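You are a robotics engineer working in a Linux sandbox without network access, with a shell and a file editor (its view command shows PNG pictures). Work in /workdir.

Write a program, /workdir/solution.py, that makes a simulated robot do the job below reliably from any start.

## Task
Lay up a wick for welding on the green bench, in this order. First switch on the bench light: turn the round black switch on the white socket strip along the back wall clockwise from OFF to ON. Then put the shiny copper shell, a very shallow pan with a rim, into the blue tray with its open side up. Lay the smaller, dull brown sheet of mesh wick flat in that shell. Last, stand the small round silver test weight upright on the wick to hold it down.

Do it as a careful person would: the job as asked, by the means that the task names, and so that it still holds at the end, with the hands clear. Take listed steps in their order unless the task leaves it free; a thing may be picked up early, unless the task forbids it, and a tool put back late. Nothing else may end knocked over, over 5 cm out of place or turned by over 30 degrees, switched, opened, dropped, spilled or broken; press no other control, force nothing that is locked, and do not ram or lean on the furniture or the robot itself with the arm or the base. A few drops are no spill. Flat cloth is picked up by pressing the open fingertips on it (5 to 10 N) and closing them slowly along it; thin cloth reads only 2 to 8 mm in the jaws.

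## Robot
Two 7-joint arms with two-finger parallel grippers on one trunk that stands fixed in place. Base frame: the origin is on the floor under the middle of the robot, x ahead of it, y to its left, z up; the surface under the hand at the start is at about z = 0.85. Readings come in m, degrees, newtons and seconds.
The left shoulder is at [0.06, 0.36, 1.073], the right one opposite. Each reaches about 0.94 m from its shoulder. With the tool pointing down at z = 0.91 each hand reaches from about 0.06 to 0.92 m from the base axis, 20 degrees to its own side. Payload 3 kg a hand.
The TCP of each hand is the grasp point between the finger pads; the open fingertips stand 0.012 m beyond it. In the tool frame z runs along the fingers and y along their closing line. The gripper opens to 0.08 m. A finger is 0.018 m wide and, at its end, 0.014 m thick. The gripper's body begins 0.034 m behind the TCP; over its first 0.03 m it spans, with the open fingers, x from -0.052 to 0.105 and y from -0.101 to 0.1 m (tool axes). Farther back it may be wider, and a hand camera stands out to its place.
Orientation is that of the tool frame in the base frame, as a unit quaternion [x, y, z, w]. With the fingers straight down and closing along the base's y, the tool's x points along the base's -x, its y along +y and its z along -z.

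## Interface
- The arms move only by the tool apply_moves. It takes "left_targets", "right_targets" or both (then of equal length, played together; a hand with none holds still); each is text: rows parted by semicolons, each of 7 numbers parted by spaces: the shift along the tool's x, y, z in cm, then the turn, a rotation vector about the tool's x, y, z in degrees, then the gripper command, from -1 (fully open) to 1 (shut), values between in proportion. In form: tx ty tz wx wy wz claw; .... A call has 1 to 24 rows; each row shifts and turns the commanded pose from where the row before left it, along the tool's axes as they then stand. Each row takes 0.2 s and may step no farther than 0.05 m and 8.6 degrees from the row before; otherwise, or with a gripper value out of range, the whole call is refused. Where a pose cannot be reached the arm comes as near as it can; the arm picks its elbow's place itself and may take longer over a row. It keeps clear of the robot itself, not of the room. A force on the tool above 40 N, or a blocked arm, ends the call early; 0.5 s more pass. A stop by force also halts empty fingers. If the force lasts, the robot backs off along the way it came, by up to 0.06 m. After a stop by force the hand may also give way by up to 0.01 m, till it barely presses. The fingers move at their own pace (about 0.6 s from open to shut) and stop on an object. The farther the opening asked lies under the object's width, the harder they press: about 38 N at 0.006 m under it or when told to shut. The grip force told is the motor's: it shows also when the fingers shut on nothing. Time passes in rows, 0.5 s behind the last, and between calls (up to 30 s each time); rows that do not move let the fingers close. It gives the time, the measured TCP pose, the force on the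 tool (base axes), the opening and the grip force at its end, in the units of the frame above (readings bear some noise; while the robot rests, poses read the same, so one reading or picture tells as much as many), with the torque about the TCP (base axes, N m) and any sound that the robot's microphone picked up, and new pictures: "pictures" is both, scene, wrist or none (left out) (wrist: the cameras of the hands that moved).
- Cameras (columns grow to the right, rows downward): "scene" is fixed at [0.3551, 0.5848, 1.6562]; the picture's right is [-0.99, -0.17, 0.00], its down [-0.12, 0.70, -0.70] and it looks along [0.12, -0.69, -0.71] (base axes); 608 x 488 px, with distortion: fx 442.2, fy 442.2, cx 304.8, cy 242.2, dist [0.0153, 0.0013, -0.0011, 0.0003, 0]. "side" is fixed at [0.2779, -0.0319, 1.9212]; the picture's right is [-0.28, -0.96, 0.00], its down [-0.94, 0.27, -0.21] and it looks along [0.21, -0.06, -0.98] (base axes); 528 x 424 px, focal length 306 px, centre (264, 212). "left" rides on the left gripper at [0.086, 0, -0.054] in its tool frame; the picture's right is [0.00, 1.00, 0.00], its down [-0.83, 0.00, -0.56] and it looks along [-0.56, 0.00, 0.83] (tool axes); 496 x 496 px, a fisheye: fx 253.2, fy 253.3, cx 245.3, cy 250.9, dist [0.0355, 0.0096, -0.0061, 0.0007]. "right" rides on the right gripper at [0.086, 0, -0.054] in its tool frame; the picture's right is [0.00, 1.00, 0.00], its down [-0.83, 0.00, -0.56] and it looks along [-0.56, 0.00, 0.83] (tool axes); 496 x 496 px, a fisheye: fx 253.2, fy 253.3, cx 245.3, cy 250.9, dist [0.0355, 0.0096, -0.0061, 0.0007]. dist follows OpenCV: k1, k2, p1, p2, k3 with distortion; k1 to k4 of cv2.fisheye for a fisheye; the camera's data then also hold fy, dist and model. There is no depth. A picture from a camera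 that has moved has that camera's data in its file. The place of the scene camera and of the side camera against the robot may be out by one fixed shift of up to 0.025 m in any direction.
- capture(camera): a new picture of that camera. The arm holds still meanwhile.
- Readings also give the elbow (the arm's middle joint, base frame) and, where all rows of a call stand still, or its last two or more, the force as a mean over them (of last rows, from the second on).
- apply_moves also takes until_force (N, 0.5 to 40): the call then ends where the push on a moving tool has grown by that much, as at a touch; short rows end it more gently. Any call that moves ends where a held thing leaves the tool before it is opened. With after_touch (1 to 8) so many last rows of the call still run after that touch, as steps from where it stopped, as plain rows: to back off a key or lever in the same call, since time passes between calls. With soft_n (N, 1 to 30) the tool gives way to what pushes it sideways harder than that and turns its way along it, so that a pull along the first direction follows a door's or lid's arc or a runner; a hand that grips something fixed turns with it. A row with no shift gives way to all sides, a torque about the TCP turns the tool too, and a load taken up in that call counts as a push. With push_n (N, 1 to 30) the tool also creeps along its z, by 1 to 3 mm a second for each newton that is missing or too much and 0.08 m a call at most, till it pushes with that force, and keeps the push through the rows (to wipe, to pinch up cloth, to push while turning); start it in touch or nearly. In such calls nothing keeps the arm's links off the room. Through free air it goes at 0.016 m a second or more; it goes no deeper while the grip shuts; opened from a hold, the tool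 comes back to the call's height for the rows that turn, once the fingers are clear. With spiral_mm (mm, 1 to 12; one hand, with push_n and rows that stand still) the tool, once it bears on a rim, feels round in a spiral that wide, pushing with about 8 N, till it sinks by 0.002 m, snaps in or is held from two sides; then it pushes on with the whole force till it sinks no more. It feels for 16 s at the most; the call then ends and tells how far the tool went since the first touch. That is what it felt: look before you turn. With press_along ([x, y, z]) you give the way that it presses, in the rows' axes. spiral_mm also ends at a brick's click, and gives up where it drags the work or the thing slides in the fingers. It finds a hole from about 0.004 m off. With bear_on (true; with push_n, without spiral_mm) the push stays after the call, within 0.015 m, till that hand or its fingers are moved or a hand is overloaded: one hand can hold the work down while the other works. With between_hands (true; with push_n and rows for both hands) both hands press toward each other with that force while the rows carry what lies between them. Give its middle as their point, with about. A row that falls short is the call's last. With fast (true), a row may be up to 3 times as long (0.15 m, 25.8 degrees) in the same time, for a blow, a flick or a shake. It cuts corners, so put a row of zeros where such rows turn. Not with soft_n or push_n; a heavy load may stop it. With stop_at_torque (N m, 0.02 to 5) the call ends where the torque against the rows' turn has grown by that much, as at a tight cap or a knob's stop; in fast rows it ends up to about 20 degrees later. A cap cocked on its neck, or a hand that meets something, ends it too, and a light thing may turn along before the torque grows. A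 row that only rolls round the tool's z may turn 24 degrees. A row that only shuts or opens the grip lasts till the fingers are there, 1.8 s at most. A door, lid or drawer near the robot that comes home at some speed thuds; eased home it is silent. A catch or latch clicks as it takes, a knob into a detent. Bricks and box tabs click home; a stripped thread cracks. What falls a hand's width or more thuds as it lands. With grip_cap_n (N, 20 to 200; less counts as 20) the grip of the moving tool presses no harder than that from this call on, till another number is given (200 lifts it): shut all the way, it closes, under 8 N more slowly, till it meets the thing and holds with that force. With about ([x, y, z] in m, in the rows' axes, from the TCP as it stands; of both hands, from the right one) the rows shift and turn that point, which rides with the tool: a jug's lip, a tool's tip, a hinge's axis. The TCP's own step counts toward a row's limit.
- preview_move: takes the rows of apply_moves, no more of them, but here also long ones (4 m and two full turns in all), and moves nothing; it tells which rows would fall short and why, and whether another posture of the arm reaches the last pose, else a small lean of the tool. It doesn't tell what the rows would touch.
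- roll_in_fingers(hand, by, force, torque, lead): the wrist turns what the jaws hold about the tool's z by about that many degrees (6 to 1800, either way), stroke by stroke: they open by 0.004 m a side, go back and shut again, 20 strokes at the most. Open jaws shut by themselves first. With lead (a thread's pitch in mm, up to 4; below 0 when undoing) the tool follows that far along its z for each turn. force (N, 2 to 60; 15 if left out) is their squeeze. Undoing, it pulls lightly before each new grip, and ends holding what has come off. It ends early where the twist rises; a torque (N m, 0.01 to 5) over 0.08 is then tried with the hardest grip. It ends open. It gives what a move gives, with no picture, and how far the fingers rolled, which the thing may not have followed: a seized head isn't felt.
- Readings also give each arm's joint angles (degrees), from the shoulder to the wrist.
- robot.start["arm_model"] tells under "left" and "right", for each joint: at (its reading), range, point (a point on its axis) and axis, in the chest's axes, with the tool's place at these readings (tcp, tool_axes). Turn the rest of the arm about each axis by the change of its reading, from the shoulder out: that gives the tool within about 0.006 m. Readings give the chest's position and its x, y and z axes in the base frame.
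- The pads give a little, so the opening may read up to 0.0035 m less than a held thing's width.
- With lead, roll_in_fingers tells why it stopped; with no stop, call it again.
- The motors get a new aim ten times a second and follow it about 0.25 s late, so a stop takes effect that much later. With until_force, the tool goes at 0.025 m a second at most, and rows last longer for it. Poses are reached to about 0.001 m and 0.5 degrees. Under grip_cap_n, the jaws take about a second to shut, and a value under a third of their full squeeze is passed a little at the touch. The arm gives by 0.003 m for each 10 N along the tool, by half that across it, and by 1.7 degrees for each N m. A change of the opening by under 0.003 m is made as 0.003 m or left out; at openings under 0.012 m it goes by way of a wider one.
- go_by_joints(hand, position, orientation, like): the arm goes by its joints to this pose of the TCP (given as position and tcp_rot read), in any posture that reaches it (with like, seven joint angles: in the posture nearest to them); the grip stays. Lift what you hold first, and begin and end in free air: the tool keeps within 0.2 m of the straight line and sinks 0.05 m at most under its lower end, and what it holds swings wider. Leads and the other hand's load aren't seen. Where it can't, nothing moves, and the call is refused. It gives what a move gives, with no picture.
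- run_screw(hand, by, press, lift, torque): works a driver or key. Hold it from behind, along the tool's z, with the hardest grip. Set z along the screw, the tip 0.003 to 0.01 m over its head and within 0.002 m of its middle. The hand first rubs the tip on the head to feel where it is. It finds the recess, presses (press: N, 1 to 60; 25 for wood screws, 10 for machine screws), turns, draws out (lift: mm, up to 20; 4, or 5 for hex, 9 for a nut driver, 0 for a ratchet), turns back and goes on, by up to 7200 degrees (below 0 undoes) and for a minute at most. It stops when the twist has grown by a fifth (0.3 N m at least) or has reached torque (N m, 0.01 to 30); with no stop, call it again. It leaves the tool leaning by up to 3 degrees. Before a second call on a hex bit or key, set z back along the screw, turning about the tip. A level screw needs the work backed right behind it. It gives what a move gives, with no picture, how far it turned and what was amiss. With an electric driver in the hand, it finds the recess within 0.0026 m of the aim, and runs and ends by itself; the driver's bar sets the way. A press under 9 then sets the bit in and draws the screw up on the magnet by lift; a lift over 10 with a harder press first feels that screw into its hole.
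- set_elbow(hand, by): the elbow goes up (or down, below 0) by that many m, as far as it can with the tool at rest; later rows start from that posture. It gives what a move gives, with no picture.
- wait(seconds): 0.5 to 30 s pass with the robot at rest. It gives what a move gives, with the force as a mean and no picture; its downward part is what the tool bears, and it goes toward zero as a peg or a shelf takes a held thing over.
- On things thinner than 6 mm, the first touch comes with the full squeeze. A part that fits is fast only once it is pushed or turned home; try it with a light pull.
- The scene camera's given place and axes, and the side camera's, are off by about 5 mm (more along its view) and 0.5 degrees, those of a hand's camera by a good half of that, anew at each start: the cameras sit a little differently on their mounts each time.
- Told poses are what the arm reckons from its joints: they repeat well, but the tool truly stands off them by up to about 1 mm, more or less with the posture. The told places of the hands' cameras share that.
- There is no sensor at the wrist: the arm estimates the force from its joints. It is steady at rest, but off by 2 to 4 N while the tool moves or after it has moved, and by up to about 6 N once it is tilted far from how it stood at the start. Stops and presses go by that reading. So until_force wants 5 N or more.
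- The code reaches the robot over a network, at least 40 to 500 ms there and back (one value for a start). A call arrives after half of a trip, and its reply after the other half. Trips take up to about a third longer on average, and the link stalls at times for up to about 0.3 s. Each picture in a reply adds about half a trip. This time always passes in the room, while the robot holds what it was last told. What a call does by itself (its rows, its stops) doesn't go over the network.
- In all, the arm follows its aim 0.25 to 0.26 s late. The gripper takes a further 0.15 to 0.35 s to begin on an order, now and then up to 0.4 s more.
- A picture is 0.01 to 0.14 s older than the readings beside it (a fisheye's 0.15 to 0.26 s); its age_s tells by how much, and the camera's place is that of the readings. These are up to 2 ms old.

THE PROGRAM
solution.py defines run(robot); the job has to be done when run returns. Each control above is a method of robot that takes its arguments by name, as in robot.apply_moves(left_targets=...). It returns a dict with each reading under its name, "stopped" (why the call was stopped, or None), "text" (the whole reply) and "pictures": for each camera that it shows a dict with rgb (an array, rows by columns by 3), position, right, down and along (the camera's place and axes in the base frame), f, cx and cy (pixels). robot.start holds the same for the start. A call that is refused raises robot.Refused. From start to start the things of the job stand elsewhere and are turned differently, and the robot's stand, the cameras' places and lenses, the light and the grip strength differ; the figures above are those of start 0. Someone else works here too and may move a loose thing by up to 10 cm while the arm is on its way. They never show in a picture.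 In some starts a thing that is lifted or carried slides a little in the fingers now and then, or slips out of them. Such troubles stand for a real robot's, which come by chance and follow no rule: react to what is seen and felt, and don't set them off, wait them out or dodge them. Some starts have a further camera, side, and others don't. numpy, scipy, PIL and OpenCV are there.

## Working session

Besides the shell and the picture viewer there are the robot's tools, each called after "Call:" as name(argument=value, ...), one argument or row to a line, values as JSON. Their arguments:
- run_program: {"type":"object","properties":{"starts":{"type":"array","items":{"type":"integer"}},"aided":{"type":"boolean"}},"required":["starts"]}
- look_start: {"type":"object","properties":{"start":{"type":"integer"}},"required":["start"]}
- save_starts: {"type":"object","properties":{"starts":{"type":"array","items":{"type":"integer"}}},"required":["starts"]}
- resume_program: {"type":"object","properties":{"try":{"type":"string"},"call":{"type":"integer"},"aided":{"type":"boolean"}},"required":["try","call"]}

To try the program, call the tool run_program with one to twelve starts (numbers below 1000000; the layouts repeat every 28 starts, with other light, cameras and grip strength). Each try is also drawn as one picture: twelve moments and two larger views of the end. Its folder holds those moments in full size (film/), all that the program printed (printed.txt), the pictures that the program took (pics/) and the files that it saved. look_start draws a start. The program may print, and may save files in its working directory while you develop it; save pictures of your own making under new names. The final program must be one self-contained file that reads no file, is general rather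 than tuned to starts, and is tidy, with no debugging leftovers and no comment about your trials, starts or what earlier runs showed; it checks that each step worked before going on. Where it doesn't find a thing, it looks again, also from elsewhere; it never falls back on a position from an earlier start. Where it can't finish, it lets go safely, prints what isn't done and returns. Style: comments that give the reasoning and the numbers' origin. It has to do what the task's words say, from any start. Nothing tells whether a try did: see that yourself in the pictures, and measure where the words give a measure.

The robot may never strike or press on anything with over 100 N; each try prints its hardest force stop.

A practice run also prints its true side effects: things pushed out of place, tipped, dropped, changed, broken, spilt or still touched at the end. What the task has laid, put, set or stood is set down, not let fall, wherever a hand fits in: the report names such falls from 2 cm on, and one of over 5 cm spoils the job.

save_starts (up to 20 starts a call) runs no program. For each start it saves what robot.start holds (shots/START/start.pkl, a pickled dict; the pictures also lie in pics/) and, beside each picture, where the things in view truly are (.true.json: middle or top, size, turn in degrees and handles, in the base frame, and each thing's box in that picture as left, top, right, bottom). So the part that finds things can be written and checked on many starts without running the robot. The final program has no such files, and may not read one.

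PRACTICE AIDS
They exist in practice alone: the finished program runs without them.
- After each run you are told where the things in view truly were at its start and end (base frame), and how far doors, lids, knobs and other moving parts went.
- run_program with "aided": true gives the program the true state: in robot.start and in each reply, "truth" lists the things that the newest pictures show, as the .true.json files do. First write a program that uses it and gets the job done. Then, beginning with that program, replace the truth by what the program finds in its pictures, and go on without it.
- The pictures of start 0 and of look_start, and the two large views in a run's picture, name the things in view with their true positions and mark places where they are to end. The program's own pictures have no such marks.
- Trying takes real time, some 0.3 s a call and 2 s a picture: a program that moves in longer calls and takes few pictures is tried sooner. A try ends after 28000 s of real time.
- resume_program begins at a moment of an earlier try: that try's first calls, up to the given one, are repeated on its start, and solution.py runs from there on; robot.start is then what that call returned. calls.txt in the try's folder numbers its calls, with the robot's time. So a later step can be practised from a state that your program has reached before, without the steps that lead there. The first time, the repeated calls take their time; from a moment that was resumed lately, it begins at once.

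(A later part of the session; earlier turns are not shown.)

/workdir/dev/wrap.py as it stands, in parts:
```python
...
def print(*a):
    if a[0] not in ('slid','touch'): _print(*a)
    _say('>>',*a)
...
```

Call:
run_program(
  starts=[28000,28004,28009,28011,28013,28017,28020,28021,28023,28024,28026,28027],
  aided=false,
)

```text
start 28000: the program ran to its end; ended at 269 s after 141 calls; force stops 1, the hardest at 40 N; side effects: none; picture: runs/076_start28000/film.png
truly, at the start (base frame, m): wick bench light switch middle [0.929, -0.02, 1.05], turned to 0.0 degrees (shut 0.0, open 90.0); clean shell middle [0.401, -0.214, 0.852], turned 152.0 degrees; wick tray top [0.47, 0.019, 0.854], turned -115.0 degrees; mesh wick middle [0.272, 0.112, 0.851], turned 159.0 degrees; test weight middle [0.303, 0.026, 0.872], turned -126.0 degrees; spot welder lever middle [0.674, -0.501, 1.172], turned to -0.0 degrees (shut 0.0, open 75.0); spot welder ram middle [0.635, -0.45, 1.049], slid to -0.0 (shut 0.0, open 0.04); powder can middle [0.764, -0.199, 1.574], turned -88.0 degrees; spot welder power switch middle [0.548, -0.22, 0.91], turned to 0.0 degrees (shut 0.0, open 90.0); wick tray middle [0.47, 0.019, 0.864], turned -115.0 degrees
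truly, at the end (base frame, m): wick bench light switch middle [0.929, -0.02, 1.05], turned to 90.0 degrees (shut 0.0, open 90.0); clean shell middle [0.471, 0.02, 0.856], turned 154.0 degrees; wick tray top [0.47, 0.019, 0.854], turned -115.0 degrees; mesh wick middle [0.471, 0.02, 0.858], turned 153.0 degrees; test weight middle [0.472, 0.018, 0.881], turned -122.0 degrees; wick tray middle [0.47, 0.019, 0.864], turned -115.0 degrees; spot welder power switch middle [0.548, -0.22, 0.91], turned to 0.0 degrees (shut 0.0, open 90.0); spot welder lever middle [0.674, -0.501, 1.172], turned to -0.0 degrees (shut 0.0, open 75.0); spot welder ram middle [0.635, -0.45, 1.049], slid to -0.0 (shut 0.0, open 0.04); hand brush middle [0.29, -0.811, 0.889], turned 90.0 degrees; powder spoon middle [0.39, -0.73, 0.857], turned -10.0 degrees
truly, parts that move: wick bench light switch turns from 0 (shut) to 90 (open) degrees: 0 at the start, 0 to 90 on the way, 90 at the end; spot welder lever turns from 0 (shut) to 75 (open) degrees: -0 at the start, -0 to -0 on the way, -0 at the end; spot welder ram slides from 0 (shut) to 40 (open) mm: -0 at the start, -0 to -0 on the way, -0 at the end; spot welder power switch turns from 0 (shut) to 90 (open) degrees: 0 at the start, 0 to 0 on the way, 0 at the end; wick bench shells drawer slides from 0 (shut) to 384 (open) mm: 0 at the start, 0 to 0 on the way, 0 at the end
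With the shell: the shell isn't where it was seen
With the shell: the shell slipped out of the fingers
Done: the light switched on, the shell in the tray, the wick in the shell, the weight upright on the wick

start 28004: the program ran to its end; ended at 322 s after 181 calls; force stops 0; side effects: none; picture: runs/076_start28004/film.png
truly, at the start (base frame, m): wick bench light switch middle [0.929, 0.03, 1.05], turned to 0.0 degrees (shut 0.0, open 90.0); clean shell middle [0.427, -0.253, 0.852], turned 72.0 degrees; wick tray top [0.501, 0.073, 0.854], turned -65.0 degrees; mesh wick middle [0.28, 0.131, 0.851], turned -72.0 degrees; test weight middle [0.473, 0.249, 0.872], turned 20.0 degrees; spot welder lever middle [0.673, -0.451, 1.172], turned to -0.0 degrees (shut 0.0, open 75.0); spot welder ram middle [0.635, -0.4, 1.049], slid to -0.0 (shut 0.0, open 0.04); spot welder power switch middle [0.548, -0.17, 0.91], turned to 0.0 degrees (shut 0.0, open 90.0); mesh roll middle [0.76, 0.17, 1.6], turned -91.0 degrees; powder can middle [0.764, -0.149, 1.574], turned -88.0 degrees; powder can middle [0.765, -0.269, 1.574], turned -92.0 degrees; mesh roll middle [0.76, 0.066, 1.6], turned -90.0 degrees; mesh roll middle [0.76, -0.042, 1.6], turned -87.0 degrees; mesh roll middle [0.864, 0.165, 1.6], turned -92.0 degrees
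truly, at the end (base frame, m): wick bench light switch middle [0.929, 0.03, 1.05], turned to 90.0 degrees (shut 0.0, open 90.0); clean shell middle [0.504, 0.073, 0.856], turned 25.0 degrees; wick tray top [0.502, 0.073, 0.854], turned -65.0 degrees; mesh wick middle [0.505, 0.072, 0.858], turned -155.0 degrees; test weight middle [0.505, 0.071, 0.881], turned 15.0 degrees; wick tray middle [0.502, 0.073, 0.864], turned -65.0 degrees; spot welder power switch middle [0.548, -0.17, 0.91], turned to 0.0 degrees (shut 0.0, open 90.0); hand brush middle [0.29, -0.761, 0.889], turned 90.0 degrees; spot welder lever middle [0.673, -0.451, 1.172], turned to -0.0 degrees (shut 0.0, open 75.0); spot welder ram middle [0.635, -0.4, 1.049], slid to -0.0 (shut 0.0, open 0.04); powder spoon middle [0.39, -0.68, 0.857], turned -10.0 degrees; powder cup middle [0.43, -0.77, 0.888], turned 90.0 degrees
truly, parts that move: wick bench light switch turns from 0 (shut) to 90 (open) degrees: 0 at the start, 0 to 90 on the way, 90 at the end; spot welder lever turns from 0 (shut) to 75 (open) degrees: -0 at the start, -0 to -0 on the way, -0 at the end; spot welder ram slides from 0 (shut) to 40 (open) mm: -0 at the start, -0 to -0 on the way, -0 at the end; spot welder power switch turns from 0 (shut) to 90 (open) degrees: 0 at the start, 0 to 0 on the way, 0 at the end; wick bench shells drawer slides from 0 (shut) to 384 (open) mm: 0 at the start, 0 to 0 on the way, 0 at the end; wick bench powder drawer slides from 0 (shut) to 384 (open) mm: 0 at the start, 0 to 0 on the way, 0 at the end
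With the wick: the wick isn't where it was seen
With the wick: the wick slipped out of the fingers
With the wick: the wick isn't under the fingertips
With the wick: the wick isn't under the fingertips
With the weight: the weight slipped out of the fingers
Done: the light switched on, the shell in the tray, the wick in the shell, the weight upright on the wick

start 28009: the program ran to its end; ended at 314 s after 158 calls; force stops 0; side effects: none; picture: runs/076_start28009/film.png
truly, at the start (base frame, m): wick bench light switch middle [0.929, -0.02, 1.05], turned to 0.0 degrees (shut 0.0, open 90.0); clean shell middle [0.402, -0.258, 0.852], turned 33.0 degrees; wick tray top [0.493, 0.143, 0.854], turned -71.0 degrees; mesh wick middle [0.343, -0.062, 0.851], turned -24.0 degrees; test weight middle [0.272, 0.122, 0.872], turned 145.0 degrees; spot welder ram middle [0.635, -0.45, 1.049], slid to -0.0 (shut 0.0, open 0.04); spot welder power switch middle [0.548, -0.22, 0.91], turned to 0.0 degrees (shut 0.0, open 90.0); spot welder lever middle [0.673, -0.501, 1.172], turned to -0.0 degrees (shut 0.0, open 75.0); mesh roll middle [0.76, 0.12, 1.6], turned -91.0 degrees; wick tray middle [0.493, 0.143, 0.864], turned -71.0 degrees; mesh roll middle [0.864, 0.115, 1.6], turned -92.0 degrees
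truly, at the end (base frame, m): wick bench light switch middle [0.929, -0.02, 1.05], turned to 90.0 degrees (shut 0.0, open 90.0); clean shell middle [0.494, 0.142, 0.856], turned 19.0 degrees; wick tray top [0.493, 0.143, 0.854], turned -71.0 degrees; mesh wick middle [0.494, 0.141, 0.858], turned 20.0 degrees; test weight middle [0.496, 0.142, 0.881], turned 149.0 degrees; wick tray middle [0.493, 0.143, 0.864], turned -71.0 degrees; contact thermometer middle [0.375, 0.764, 0.862], turned 70.0 degrees
truly, parts that move: wick bench light switch turns from 0 (shut) to 90 (open) degrees: 0 at the start, 0 to 90 on the way, 90 at the end; spot welder ram slides from 0 (shut) to 40 (open) mm: -0 at the start, -0 to -0 on the way, -0 at the end; spot welder power switch turns from 0 (shut) to 90 (open) degrees: 0 at the start, 0 to 0 on the way, 0 at the end; spot welder lever turns from 0 (shut) to 75 (open) degrees: -0 at the start, -0 to -0 on the way, -0 at the end; wick bench shells drawer slides from 0 (shut) to 384 (open) mm: 0 at the start, 0 to 0 on the way, 0 at the end; wick bench powder drawer slides from 0 (shut) to 384 (open) mm: 0 at the start, 0 to 0 on the way, 0 at the end
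With the wick: the wick isn't where it was seen
With the wick: the wick slipped out of the fingers
With the wick: the wick slipped out of the fingers
Done: the light switched on, the shell in the tray, the wick in the shell, the weight upright on the wick

start 28011: the program ran to its end; ended at 205 s after 103 calls; force stops 0; side effects: none; picture: runs/076_start28011/film.png
truly, at the start (base frame, m): wick bench light switch middle [0.929, -0.02, 1.05], turned to 0.0 degrees (shut 0.0, open 90.0); clean shell middle [0.445, -0.198, 0.852], turned -95.0 degrees; wick tray top [0.433, 0.182, 0.854], turned 29.0 degrees; mesh wick middle [0.266, -0.158, 0.851], turned 174.0 degrees; test weight middle [0.357, -0.026, 0.872], turned -123.0 degrees; spot welder lever middle [0.673, -0.501, 1.172], turned to -0.0 degrees (shut 0.0, open 75.0); spot welder ram middle [0.635, -0.45, 1.049], slid to -0.0 (shut 0.0, open 0.04); spot welder power switch middle [0.548, -0.22, 0.91], turned to 0.0 degrees (shut 0.0, open 90.0); wick tray middle [0.433, 0.182, 0.864], turned 29.0 degrees
truly, at the end (base frame, m): wick bench light switch middle [0.929, -0.02, 1.05], turned to 90.0 degrees (shut 0.0, open 90.0); clean shell middle [0.434, 0.183, 0.856], turned -60.0 degrees; wick tray top [0.433, 0.182, 0.854], turned 29.0 degrees; mesh wick middle [0.434, 0.181, 0.858], turned 120.0 degrees; test weight middle [0.433, 0.182, 0.881], turned -123.0 degrees; wick tray middle [0.433, 0.182, 0.864], turned 29.0 degrees; spot welder lever middle [0.673, -0.501, 1.172], turned to -0.0 degrees (shut 0.0, open 75.0); spot welder ram middle [0.635, -0.45, 1.049], slid to -0.0 (shut 0.0, open 0.04); hand brush middle [0.29, -0.811, 0.889], turned 90.0 degrees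; spot welder power switch middle [0.548, -0.22, 0.91], turned to 0.0 degrees (shut 0.0, open 90.0); powder spoon middle [0.39, -0.73, 0.857], turned -10.0 degrees
truly, parts that move: wick bench light switch turns from 0 (shut) to 90 (open) degrees: 0 at the start, 0 to 90 on the way, 90 at the end; spot welder lever turns from 0 (shut) to 75 (open) degrees: -0 at the start, -0 to -0 on the way, -0 at the end; spot welder ram slides from 0 (shut) to 40 (open) mm: -0 at the start, -0 to -0 on the way, -0 at the end; spot welder power switch turns from 0 (shut) to 90 (open) degrees: 0 at the start, 0 to 0 on the way, 0 at the end; wick bench shells drawer slides from 0 (shut) to 384 (open) mm: 0 at the start, 0 to 0 on the way, 0 at the end
Done: the light switched on, the shell in the tray, the wick in the shell, the weight upright on the wick

start 28013: the program ran to its end; ended at 232 s after 109 calls; force stops 0; side effects: none; picture: runs/076_start28013/film.png
truly, at the start (base frame, m): wick bench light switch middle [0.929, -0.07, 1.05], turned to 0.0 degrees (shut 0.0, open 90.0); clean shell middle [0.431, -0.046, 0.852], turned -174.0 degrees; wick tray top [0.489, 0.166, 0.854], turned 89.0 degrees; mesh wick middle [0.409, -0.184, 0.851], turned -103.0 degrees; test weight middle [0.497, 0.023, 0.872], turned 18.0 degrees; spot welder ram middle [0.635, -0.5, 1.049], slid to -0.0 (shut 0.0, open 0.04); spot welder power switch middle [0.548, -0.27, 0.91], turned to 0.0 degrees (shut 0.0, open 90.0); spot welder lever middle [0.673, -0.551, 1.172], turned to -0.0 degrees (shut 0.0, open 75.0); wick tray middle [0.489, 0.166, 0.864], turned 89.0 degrees
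truly, at the end (base frame, m): wick bench light switch middle [0.929, -0.07, 1.05], turned to 89.5 degrees (shut 0.0, open 90.0); clean shell middle [0.49, 0.166, 0.856], turned 179.0 degrees; wick tray top [0.489, 0.166, 0.854], turned 89.0 degrees; mesh wick middle [0.49, 0.165, 0.858], turned -2.0 degrees; test weight middle [0.491, 0.166, 0.881], turned 17.0 degrees; wick tray middle [0.489, 0.166, 0.864], turned 89.0 degrees; spot welder lever middle [0.673, -0.551, 1.172], turned to -0.0 degrees (shut 0.0, open 75.0); spot welder ram middle [0.635, -0.5, 1.049], slid to -0.0 (shut 0.0, open 0.04); spot welder power switch middle [0.548, -0.27, 0.91], turned to 0.0 degrees (shut 0.0, open 90.0); hand brush middle [0.29, -0.861, 0.889], turned 90.0 degrees
truly, parts that move: wick bench light switch turns from 0 (shut) to 90 (open) degrees: 0 at the start, 0 to 90 on the way, 89.5 at the end; spot welder ram slides from 0 (shut) to 40 (open) mm: -0 at the start, -0 to -0 on the way, -0 at the end; spot welder power switch turns from 0 (shut) to 90 (open) degrees: 0 at the start, 0 to 0 on the way, 0 at the end; spot welder lever turns from 0 (shut) to 75 (open) degrees: -0 at the start, -0 to -0 on the way, -0 at the end
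With the shell: the shell isn't where it was seen
Done: the light switched on, the shell in the tray, the wick in the shell, the weight upright on the wick

start 28017: the program ran to its end; ended at 300 s after 170 calls; force stops 0; side effects: clean shell was let fall 3 cm into its place; picture: runs/076_start28017/film.png
truly, at the start (base frame, m): wick bench light switch middle [0.929, -0.02, 1.05], turned to 0.0 degrees (shut 0.0, open 90.0); clean shell middle [0.423, -0.336, 0.852], turned -178.0 degrees; wick tray top [0.454, 0.216, 0.854], turned -168.0 degrees; mesh wick middle [0.366, -0.106, 0.851], turned -7.0 degrees; test weight middle [0.242, -0.04, 0.872], turned 173.0 degrees; spot welder lever middle [0.673, -0.501, 1.172], turned to -0.0 degrees (shut 0.0, open 75.0); spot welder ram middle [0.635, -0.45, 1.049], slid to -0.0 (shut 0.0, open 0.04); spot welder power switch middle [0.548, -0.22, 0.91], turned to 0.0 degrees (shut 0.0, open 90.0); powder can middle [0.765, -0.319, 1.574], turned -92.0 degrees; wick tray middle [0.454, 0.216, 0.864], turned -168.0 degrees; powder can middle [0.764, -0.435, 1.574], turned -87.0 degrees; mesh roll middle [0.76, 0.12, 1.6], turned -91.0 degrees; mesh roll middle [0.76, -0.092, 1.6], turned -87.0 degrees
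truly, at the end (base frame, m): wick bench light switch middle [0.929, -0.02, 1.05], turned to 90.0 degrees (shut 0.0, open 90.0); clean shell middle [0.457, 0.211, 0.856], turned -170.0 degrees; wick tray top [0.454, 0.216, 0.854], turned -168.0 degrees; mesh wick middle [0.458, 0.211, 0.858], turned 9.0 degrees; test weight middle [0.458, 0.211, 0.881], turned 168.0 degrees; wick tray middle [0.454, 0.216, 0.864], turned -168.0 degrees; spot welder lever middle [0.673, -0.501, 1.172], turned to -0.0 degrees (shut 0.0, open 75.0); spot welder ram middle [0.635, -0.45, 1.049], slid to -0.0 (shut 0.0, open 0.04); hand brush middle [0.29, -0.811, 0.889], turned 90.0 degrees; powder spoon middle [0.39, -0.73, 0.857], turned -10.0 degrees; spot welder power switch middle [0.548, -0.22, 0.91], turned to 0.0 degrees (shut 0.0, open 90.0)
truly, parts that move: wick bench light switch turns from 0 (shut) to 90 (open) degrees: 0 at the start, 0 to 90 on the way, 90 at the end; spot welder lever turns from 0 (shut) to 75 (open) degrees: -0 at the start, -0 to -0 on the way, -0 at the end; spot welder ram slides from 0 (shut) to 40 (open) mm: -0 at the start, -0 to -0 on the way, -0 at the end; spot welder power switch turns from 0 (shut) to 90 (open) degrees: 0 at the start, 0 to 0 on the way, 0 at the end; wick bench shells drawer slides from 0 (shut) to 384 (open) mm: 0 at the start, 0 to 0 on the way, 0 at the end
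With the shell: the shell slipped out of the fingers
With the shell: the shell slipped out of the fingers
With the wick: the wick slipped out of the fingers
Done: the light switched on, the shell in the tray, the wick in the shell, the weight upright on the wick

start 28020: the program ran to its end; ended at 212 s after 94 calls; force stops 1, the hardest at 40 N; side effects: none; picture: runs/076_start28020/film.png
truly, at the start (base frame, m): wick bench light switch middle [0.929, -0.07, 1.05], turned to 0.0 degrees (shut 0.0, open 90.0); clean shell middle [0.343, -0.42, 0.852], turned 67.0 degrees; wick tray top [0.5, -0.049, 0.855], turned -80.0 degrees; mesh wick middle [0.324, -0.175, 0.851], turned 134.0 degrees; test weight middle [0.391, 0.186, 0.872], turned 90.0 degrees; spot welder ram middle [0.635, -0.5, 1.049], slid to -0.0 (shut 0.0, open 0.04); spot welder lever middle [0.673, -0.551, 1.172], turned to -0.0 degrees (shut 0.0, open 75.0); spot welder power switch middle [0.548, -0.27, 0.91], turned to 0.0 degrees (shut 0.0, open 90.0); wick tray middle [0.5, -0.049, 0.865], turned -80.0 degrees; powder can middle [0.764, -0.249, 1.574], turned -88.0 degrees
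truly, at the end (base frame, m): wick bench light switch middle [0.929, -0.07, 1.05], turned to 90.0 degrees (shut 0.0, open 90.0); clean shell middle [0.485, -0.031, 0.856], turned 10.0 degrees; wick tray top [0.5, -0.049, 0.855], turned -80.0 degrees; mesh wick middle [0.486, -0.03, 0.859], turned -170.0 degrees; test weight middle [0.485, -0.031, 0.881], turned 85.0 degrees; wick tray middle [0.5, -0.049, 0.865], turned -80.0 degrees; spot welder power switch middle [0.548, -0.27, 0.91], turned to 0.0 degrees (shut 0.0, open 90.0); spot welder lever middle [0.673, -0.551, 1.172], turned to -0.0 degrees (shut 0.0, open 75.0); spot welder ram middle [0.635, -0.5, 1.049], slid to -0.0 (shut 0.0, open 0.04); hand brush middle [0.29, -0.861, 0.889], turned 90.0 degrees
truly, parts that move: wick bench light switch turns from 0 (shut) to 90 (open) degrees: 0 at the start, 0 to 90 on the way, 90 at the end; spot welder ram slides from 0 (shut) to 40 (open) mm: -0 at the start, -0 to -0 on the way, -0 at the end; spot welder lever turns from 0 (shut) to 75 (open) degrees: -0 at the start, -0 to -0 on the way, -0 at the end; spot welder power switch turns from 0 (shut) to 90 (open) degrees: 0 at the start, 0 to 0 on the way, 0 at the end
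Done: the light switched on, the shell in the tray, the wick in the shell, the weight upright on the wick

start 28021: the program ran to its end; ended at 228 s after 107 calls; force stops 0; side effects: none; picture: runs/076_start28021/film.png
truly, at the start (base frame, m): wick bench light switch middle [0.979, -0.07, 1.05], turned to 0.0 degrees (shut 0.0, open 90.0); clean shell middle [0.517, -0.286, 0.852], turned -127.0 degrees; wick tray top [0.481, -0.06, 0.854], turned 83.0 degrees; mesh wick middle [0.313, -0.05, 0.851], turned -61.0 degrees; test weight middle [0.324, 0.075, 0.872], turned 168.0 degrees; spot welder lever middle [0.724, -0.551, 1.172], turned to -0.0 degrees (shut 0.0, open 75.0); spot welder ram middle [0.685, -0.5, 1.049], slid to -0.0 (shut 0.0, open 0.04); spot welder power switch middle [0.598, -0.27, 0.91], turned to 0.0 degrees (shut 0.0, open 90.0); mesh roll middle [0.81, -0.141, 1.6], turned -87.0 degrees; wick tray middle [0.481, -0.06, 0.864], turned 83.0 degrees
truly, at the end (base frame, m): wick bench light switch middle [0.979, -0.07, 1.05], turned to 90.0 degrees (shut 0.0, open 90.0); clean shell middle [0.48, -0.058, 0.856], turned 172.0 degrees; wick tray top [0.481, -0.06, 0.854], turned 83.0 degrees; mesh wick middle [0.48, -0.058, 0.858], turned -8.0 degrees; test weight middle [0.48, -0.056, 0.881], turned 160.0 degrees; wick tray middle [0.481, -0.06, 0.864], turned 83.0 degrees; spot welder power switch middle [0.598, -0.27, 0.91], turned to 0.0 degrees (shut 0.0, open 90.0); contact thermometer middle [0.425, 0.714, 0.862], turned 70.0 degrees
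truly, parts that move: wick bench light switch turns from 0 (shut) to 90 (open) degrees: 0 at the start, 0 to 90 on the way, 90 at the end; spot welder lever turns from 0 (shut) to 75 (open) degrees: -0 at the start, -0 to -0 on the way, -0 at the end; spot welder ram slides from 0 (shut) to 40 (open) mm: -0 at the start, -0 to -0 on the way, -0 at the end; spot welder power switch turns from 0 (shut) to 90 (open) degrees: 0 at the start, 0 to 0 on the way, 0 at the end; wick bench shells drawer slides from 0 (shut) to 384 (open) mm: 0 at the start, 0 to 0 on the way, 0 at the end
Done: the light switched on, the shell in the tray, the wick in the shell, the weight upright on the wick

start 28023: the program ran to its end; ended at 514 s after 275 calls; force stops 0; side effects: none; picture: runs/076_start28023/film.png
truly, at the start (base frame, m): wick bench light switch middle [0.929, -0.02, 1.05], turned to 0.0 degrees (shut 0.0, open 90.0); clean shell middle [0.313, -0.322, 0.852], turned -139.0 degrees; wick tray top [0.488, -0.013, 0.854], turned -115.0 degrees; mesh wick middle [0.273, -0.03, 0.851], turned -147.0 degrees; test weight middle [0.335, 0.096, 0.872], turned -141.0 degrees; spot welder lever middle [0.673, -0.501, 1.172], turned to -0.0 degrees (shut 0.0, open 75.0); spot welder ram middle [0.635, -0.45, 1.049], slid to -0.0 (shut 0.0, open 0.04); spot welder power switch middle [0.548, -0.22, 0.91], turned to 0.0 degrees (shut 0.0, open 90.0); mesh roll middle [0.76, 0.12, 1.6], turned -91.0 degrees; wick tray middle [0.488, -0.013, 0.864], turned -115.0 degrees
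truly, at the end (base frame, m): wick bench light switch middle [0.929, -0.02, 1.05], turned to 90.0 degrees (shut 0.0, open 90.0); clean shell middle [0.485, 0.008, 0.856], turned 155.0 degrees; wick tray top [0.488, -0.013, 0.854], turned -115.0 degrees; mesh wick middle [0.487, 0.008, 0.858], turned 155.0 degrees; test weight middle [0.486, 0.007, 0.881], turned -135.0 degrees; wick tray middle [0.488, -0.013, 0.864], turned -115.0 degrees; spot welder power switch middle [0.548, -0.22, 0.91], turned to 0.0 degrees (shut 0.0, open 90.0); spot welder lever middle [0.673, -0.501, 1.172], turned to -0.0 degrees (shut 0.0, open 75.0); spot welder ram middle [0.635, -0.45, 1.049], slid to -0.0 (shut 0.0, open 0.04); hand brush middle [0.29, -0.811, 0.889], turned 90.0 degrees; powder spoon middle [0.39, -0.73, 0.857], turned -10.0 degrees
truly, parts that move: wick bench light switch turns from 0 (shut) to 90 (open) degrees: 0 at the start, 0 to 90 on the way, 90 at the end; spot welder lever turns from 0 (shut) to 75 (open) degrees: -0 at the start, -0 to -0 on the way, -0 at the end; spot welder ram slides from 0 (shut) to 40 (open) mm: -0 at the start, -0 to -0 on the way, -0 at the end; spot welder power switch turns from 0 (shut) to 90 (open) degrees: 0 at the start, 0 to 0 on the way, 0 at the end; wick bench shells drawer slides from 0 (shut) to 384 (open) mm: 0 at the start, 0 to 0 on the way, 0 at the end; wick bench powder drawer slides from 0 (shut) to 384 (open) mm: 0 at the start, 0 to 0 on the way, 0 at the end
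With the shell: the shell isn't where it was seen
With the shell: the shell isn't where it was seen
With the shell: the shell isn't where it was seen
With the shell: the shell isn't where it was seen
With the shell: the shell isn't where it was seen
With the shell: the tray isn't where it was seen
With the shell: the shell isn't where it was seen
With the shell: the right hand didn't get where it was sent: None
With the shell: the shell isn't where it was seen
With the shell: the right hand didn't get where it was sent: None
With the shell: the shell isn't where it was seen
With the shell: the right hand didn't get where it was sent: None
With the shell: the shell isn't where it was seen
With the shell: the right hand didn't get where it was sent: None
Done: the light switched on, the shell in the tray, the wick in the shell, the weight upright on the wick

start 28024: the program ran to its end; ended at 443 s after 207 calls; force stops 0; side effects: none; picture: runs/076_start28024/film.png
truly, at the start (base frame, m): wick bench light switch middle [0.929, -0.02, 1.05], turned to 0.0 degrees (shut 0.0, open 90.0); clean shell middle [0.444, -0.19, 0.852], turned 107.0 degrees; wick tray top [0.509, 0.147, 0.854], turned 92.0 degrees; mesh wick middle [0.301, 0.012, 0.851], turned -58.0 degrees; test weight middle [0.277, 0.156, 0.872], turned 105.0 degrees; spot welder lever middle [0.673, -0.501, 1.172], turned to -0.0 degrees (shut 0.0, open 75.0); spot welder ram middle [0.635, -0.45, 1.049], slid to -0.0 (shut 0.0, open 0.04); spot welder power switch middle [0.548, -0.22, 0.91], turned to 0.0 degrees (shut 0.0, open 90.0); wick tray middle [0.509, 0.147, 0.864], turned 92.0 degrees
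truly, at the end (base frame, m): wick bench light switch middle [0.929, -0.02, 1.05], turned to 90.0 degrees (shut 0.0, open 90.0); clean shell middle [0.515, 0.193, 0.856], turned 91.0 degrees; wick tray top [0.506, 0.147, 0.854], turned 91.0 degrees; mesh wick middle [0.516, 0.195, 0.858], turned -88.0 degrees; test weight middle [0.516, 0.192, 0.881], turned 106.0 degrees; wick tray middle [0.506, 0.147, 0.864], turned 91.0 degrees; contact thermometer middle [0.375, 0.764, 0.862], turned 70.0 degrees
truly, parts that move: wick bench light switch turns from 0 (shut) to 90 (open) degrees: 0 at the start, 0 to 90 on the way, 90 at the end; spot welder lever turns from 0 (shut) to 75 (open) degrees: -0 at the start, -0 to -0 on the way, -0 at the end; spot welder ram slides from 0 (shut) to 40 (open) mm: -0 at the start, -0 to -0 on the way, -0 at the end; spot welder power switch turns from 0 (shut) to 90 (open) degrees: 0 at the start, 0 to 0 on the way, 0 at the end; wick bench shells drawer slides from 0 (shut) to 384 (open) mm: 0 at the start, 0 to 0 on the way, 0 at the end
With the shell: the shell slipped out of the fingers
With the shell: the shell slipped out of the fingers
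With the wick: the wick slipped out of the fingers
With the wick: the wick isn't under the fingertips
Done: the light switched on, the shell in the tray, the wick in the shell, the weight upright on the wick

start 28026: the program ran to its end; ended at 363 s after 204 calls; force stops 0; side effects: none; picture: runs/076_start28026/film.png
truly, at the start (base frame, m): wick bench light switch middle [0.929, 0.03, 1.05], turned to 0.0 degrees (shut 0.0, open 90.0); clean shell middle [0.33, -0.317, 0.852], turned 74.0 degrees; wick tray top [0.472, -0.136, 0.854], turned -86.0 degrees; mesh wick middle [0.274, -0.016, 0.851], turned -61.0 degrees; test weight middle [0.382, 0.239, 0.872], turned 97.0 degrees; spot welder lever middle [0.673, -0.451, 1.172], turned to -0.0 degrees (shut 0.0, open 75.0); spot welder ram middle [0.635, -0.4, 1.049], slid to -0.0 (shut 0.0, open 0.04); spot welder power switch middle [0.548, -0.17, 0.91], turned to 0.0 degrees (shut 0.0, open 90.0); mesh roll middle [0.76, 0.17, 1.6], turned -91.0 degrees; mesh roll middle [0.76, 0.066, 1.6], turned -90.0 degrees; powder can middle [0.765, -0.269, 1.574], turned -92.0 degrees; wick tray middle [0.472, -0.136, 0.864], turned -86.0 degrees
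truly, at the end (base frame, m): wick bench light switch middle [0.929, 0.03, 1.05], turned to 90.0 degrees (shut 0.0, open 90.0); clean shell middle [0.459, -0.117, 0.856], turned -176.0 degrees; wick tray top [0.472, -0.136, 0.854], turned -86.0 degrees; mesh wick middle [0.459, -0.117, 0.858], turned 4.0 degrees; test weight middle [0.458, -0.116, 0.881], turned 105.0 degrees; spot welder power switch middle [0.548, -0.17, 0.91], turned to 0.0 degrees (shut 0.0, open 90.0); wick tray middle [0.472, -0.136, 0.864], turned -86.0 degrees; spot welder ram middle [0.635, -0.4, 1.049], slid to -0.0 (shut 0.0, open 0.04); hand brush middle [0.29, -0.761, 0.889], turned 90.0 degrees; spot welder lever middle [0.673, -0.451, 1.172], turned to -0.0 degrees (shut 0.0, open 75.0); powder spoon middle [0.39, -0.68, 0.857], turned -10.0 degrees; powder cup middle [0.43, -0.77, 0.888], turned 90.0 degrees
truly, parts that move: wick bench light switch turns from 0 (shut) to 90 (open) degrees: 0 at the start, 0 to 90 on the way, 90 at the end; spot welder lever turns from 0 (shut) to 75 (open) degrees: -0 at the start, -0 to -0 on the way, -0 at the end; spot welder ram slides from 0 (shut) to 40 (open) mm: -0 at the start, -0 to -0 on the way, -0 at the end; spot welder power switch turns from 0 (shut) to 90 (open) degrees: 0 at the start, 0 to 0 on the way, 0 at the end; wick bench shells drawer slides from 0 (shut) to 384 (open) mm: 0 at the start, 0 to 0 on the way, 0 at the end
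With the shell: the shell slipped out of the fingers
With the shell: the shell slipped out of the fingers
With the shell: the shell slipped out of the fingers
With the weight: the weight slipped out of the fingers
With the weight: the weight slipped out of the fingers
Done: the light switched on, the shell in the tray, the wick in the shell, the weight upright on the wick

start 28027: the program ran to its end; ended at 349 s after 202 calls; force stops 0; side effects: none; picture: runs/076_start28027/film.png
truly, at the start (base frame, m): wick bench light switch middle [0.929, -0.07, 1.05], turned to 0.0 degrees (shut 0.0, open 90.0); clean shell middle [0.45, -0.178, 0.852], turned 164.0 degrees; wick tray top [0.507, 0.16, 0.854], turned 158.0 degrees; mesh wick middle [0.302, -0.112, 0.851], turned 46.0 degrees; test weight middle [0.338, 0.105, 0.872], turned -3.0 degrees; spot welder lever middle [0.673, -0.551, 1.172], turned to -0.0 degrees (shut 0.0, open 75.0); spot welder ram middle [0.635, -0.5, 1.049], slid to -0.0 (shut 0.0, open 0.04); spot welder power switch middle [0.548, -0.27, 0.91], turned to 0.0 degrees (shut 0.0, open 90.0); wick tray middle [0.507, 0.16, 0.864], turned 158.0 degrees
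truly, at the end (base frame, m): wick bench light switch middle [0.929, -0.07, 1.05], turned to 88.9 degrees (shut 0.0, open 90.0); clean shell middle [0.514, 0.16, 0.856], turned 158.0 degrees; wick tray top [0.507, 0.16, 0.854], turned 158.0 degrees; mesh wick middle [0.513, 0.159, 0.858], turned -21.0 degrees; test weight middle [0.516, 0.159, 0.881], turned -3.0 degrees; wick tray middle [0.507, 0.16, 0.864], turned 158.0 degrees; spot welder lever middle [0.673, -0.551, 1.172], turned to -0.0 degrees (shut 0.0, open 75.0); spot welder ram middle [0.635, -0.5, 1.049], slid to -0.0 (shut 0.0, open 0.04); hand brush middle [0.29, -0.861, 0.889], turned 90.0 degrees
truly, parts that move: wick bench light switch turns from 0 (shut) to 90 (open) degrees: 0 at the start, 0 to 90 on the way, 88.9 at the end; spot welder lever turns from 0 (shut) to 75 (open) degrees: -0 at the start, -0 to -0 on the way, -0 at the end; spot welder ram slides from 0 (shut) to 40 (open) mm: -0 at the start, -0 to -0 on the way, -0 at the end; spot welder power switch turns from 0 (shut) to 90 (open) degrees: 0 at the start, 0 to 0 on the way, 0 at the end; wick bench shells drawer slides from 0 (shut) to 384 (open) mm: 0 at the start, 0 to 0 on the way, 0 at the end
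With the shell: the shell isn't where it was seen
With the shell: the shell slipped out of the fingers
With the shell: the shell slipped out of the fingers
With the wick: the wick slipped out of the fingers
With the wick: the wick slipped out of the fingers
With the weight: the weight slipped out of the fingers
With the weight: the weight slipped out of the fingers
Done: the light switched on, the shell in the tray, the wick in the shell, the weight upright on the wick
```

```bash
cd /workdir; cmp solution.py final_v6.py && echo "solution.py is the tested version"; python3 -c "import solution; print(solution.run)"; sed -n 1,32p solution.py; echo ---; for d in runs/075_* runs/076_*; do echo "$d $(grep -c 'slipped out' $d/printed.txt) $(grep -c 'weight slipped' $d/printed.txt) $(grep -c '^With' $d/printed.txt) $(tail -1 $d/printed.txt | cut -c1-5)"; done | awk '{print; s+=$2; w+=$3; n+=($2>0)} END{print "slips",s,"weight slips",w,"tries with slips",n}'
```

```text
solution.py is the tested version
<function run at 0x7f76cf68ccc0>
"""Lay up a wick for welding: light on, shell into the tray, wick into the shell, weight on the wick.

Everything is found with the two wrist cameras. Each thing is measured again right before it is gripped or
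covered, and each step is checked in a new picture before the next one begins. Whatever has slipped or been
moved is looked for anew, and the work goes on from the first step that the pictures don't show as done.

Lengths are in metres, angles in degrees, places in the robot's base frame. The sizes of the gripper and the
robot's lags and errors come from its data sheet; the sizes of the things are measured ones.
"""
import itertools
from copy import copy
from dataclasses import dataclass, replace

import cv2
import numpy as np
from scipy import ndimage
from scipy.optimize import least_squares
from scipy.spatial.transform import Rotation

BENCH = 0.850  # height of the bench top
TIP = 0.012  # the fingertips stand this far beyond the TCP
OPEN = 0.080  # full opening of the jaws
UP = np.array([0.0, 0.0, 1.0])


class Trouble(Exception):
    """A step has gone wrong, or can't be done as planned."""


def turn(axis, degrees):
    return Rotation.from_euler(axis, degrees, degrees=True).as_matrix()

---
runs/075_start25201 0 0 0 Done:
runs/075_start25203 0 0 0 Done:
runs/075_start25205 0 0 1 Done:
runs/075_start25207 0 0 1 Done:
runs/075_start25208 0 0 1 Done:
runs/075_start25210 0 0 0 Done:
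runs/075_start25212 1 0 1 Done:
runs/075_start25214 4 0 4 Done:
runs/075_start25216 0 0 0 Done:
runs/075_start25219 0 0 1 Done:
runs/075_start25222 0 0 1 Done:
runs/075_start25225 0 0 0 Done:
runs/076_start28000 1 0 2 Done:
runs/076_start28004 2 1 5 Done:
runs/076_start28009 2 0 3 Done:
runs/076_start28011 0 0 0 Done:
runs/076_start28013 0 0 1 Done:
runs/076_start28017 3 0 3 Done:
runs/076_start28020 0 0 0 Done:
runs/076_start28021 0 0 0 Done:
runs/076_start28023 0 0 14 Done:
runs/076_start28024 3 0 4 Done:
runs/076_start28026 5 2 5 Done:
runs/076_start28027 6 2 7 Done:
slips 27 weight slips 5 tries with slips 9
```

View /workdir/runs/076_start28023/film.png

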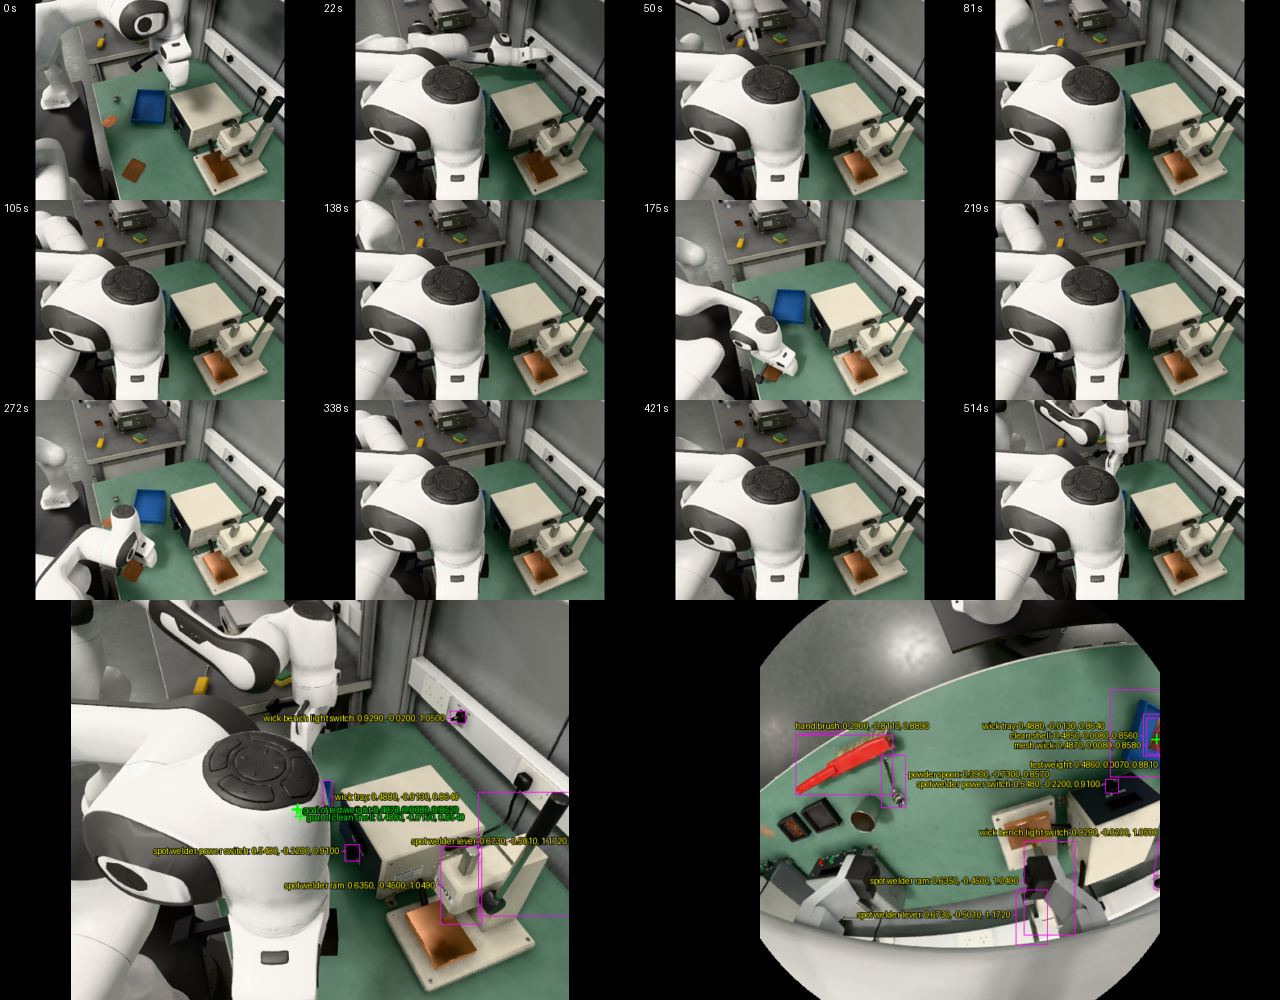

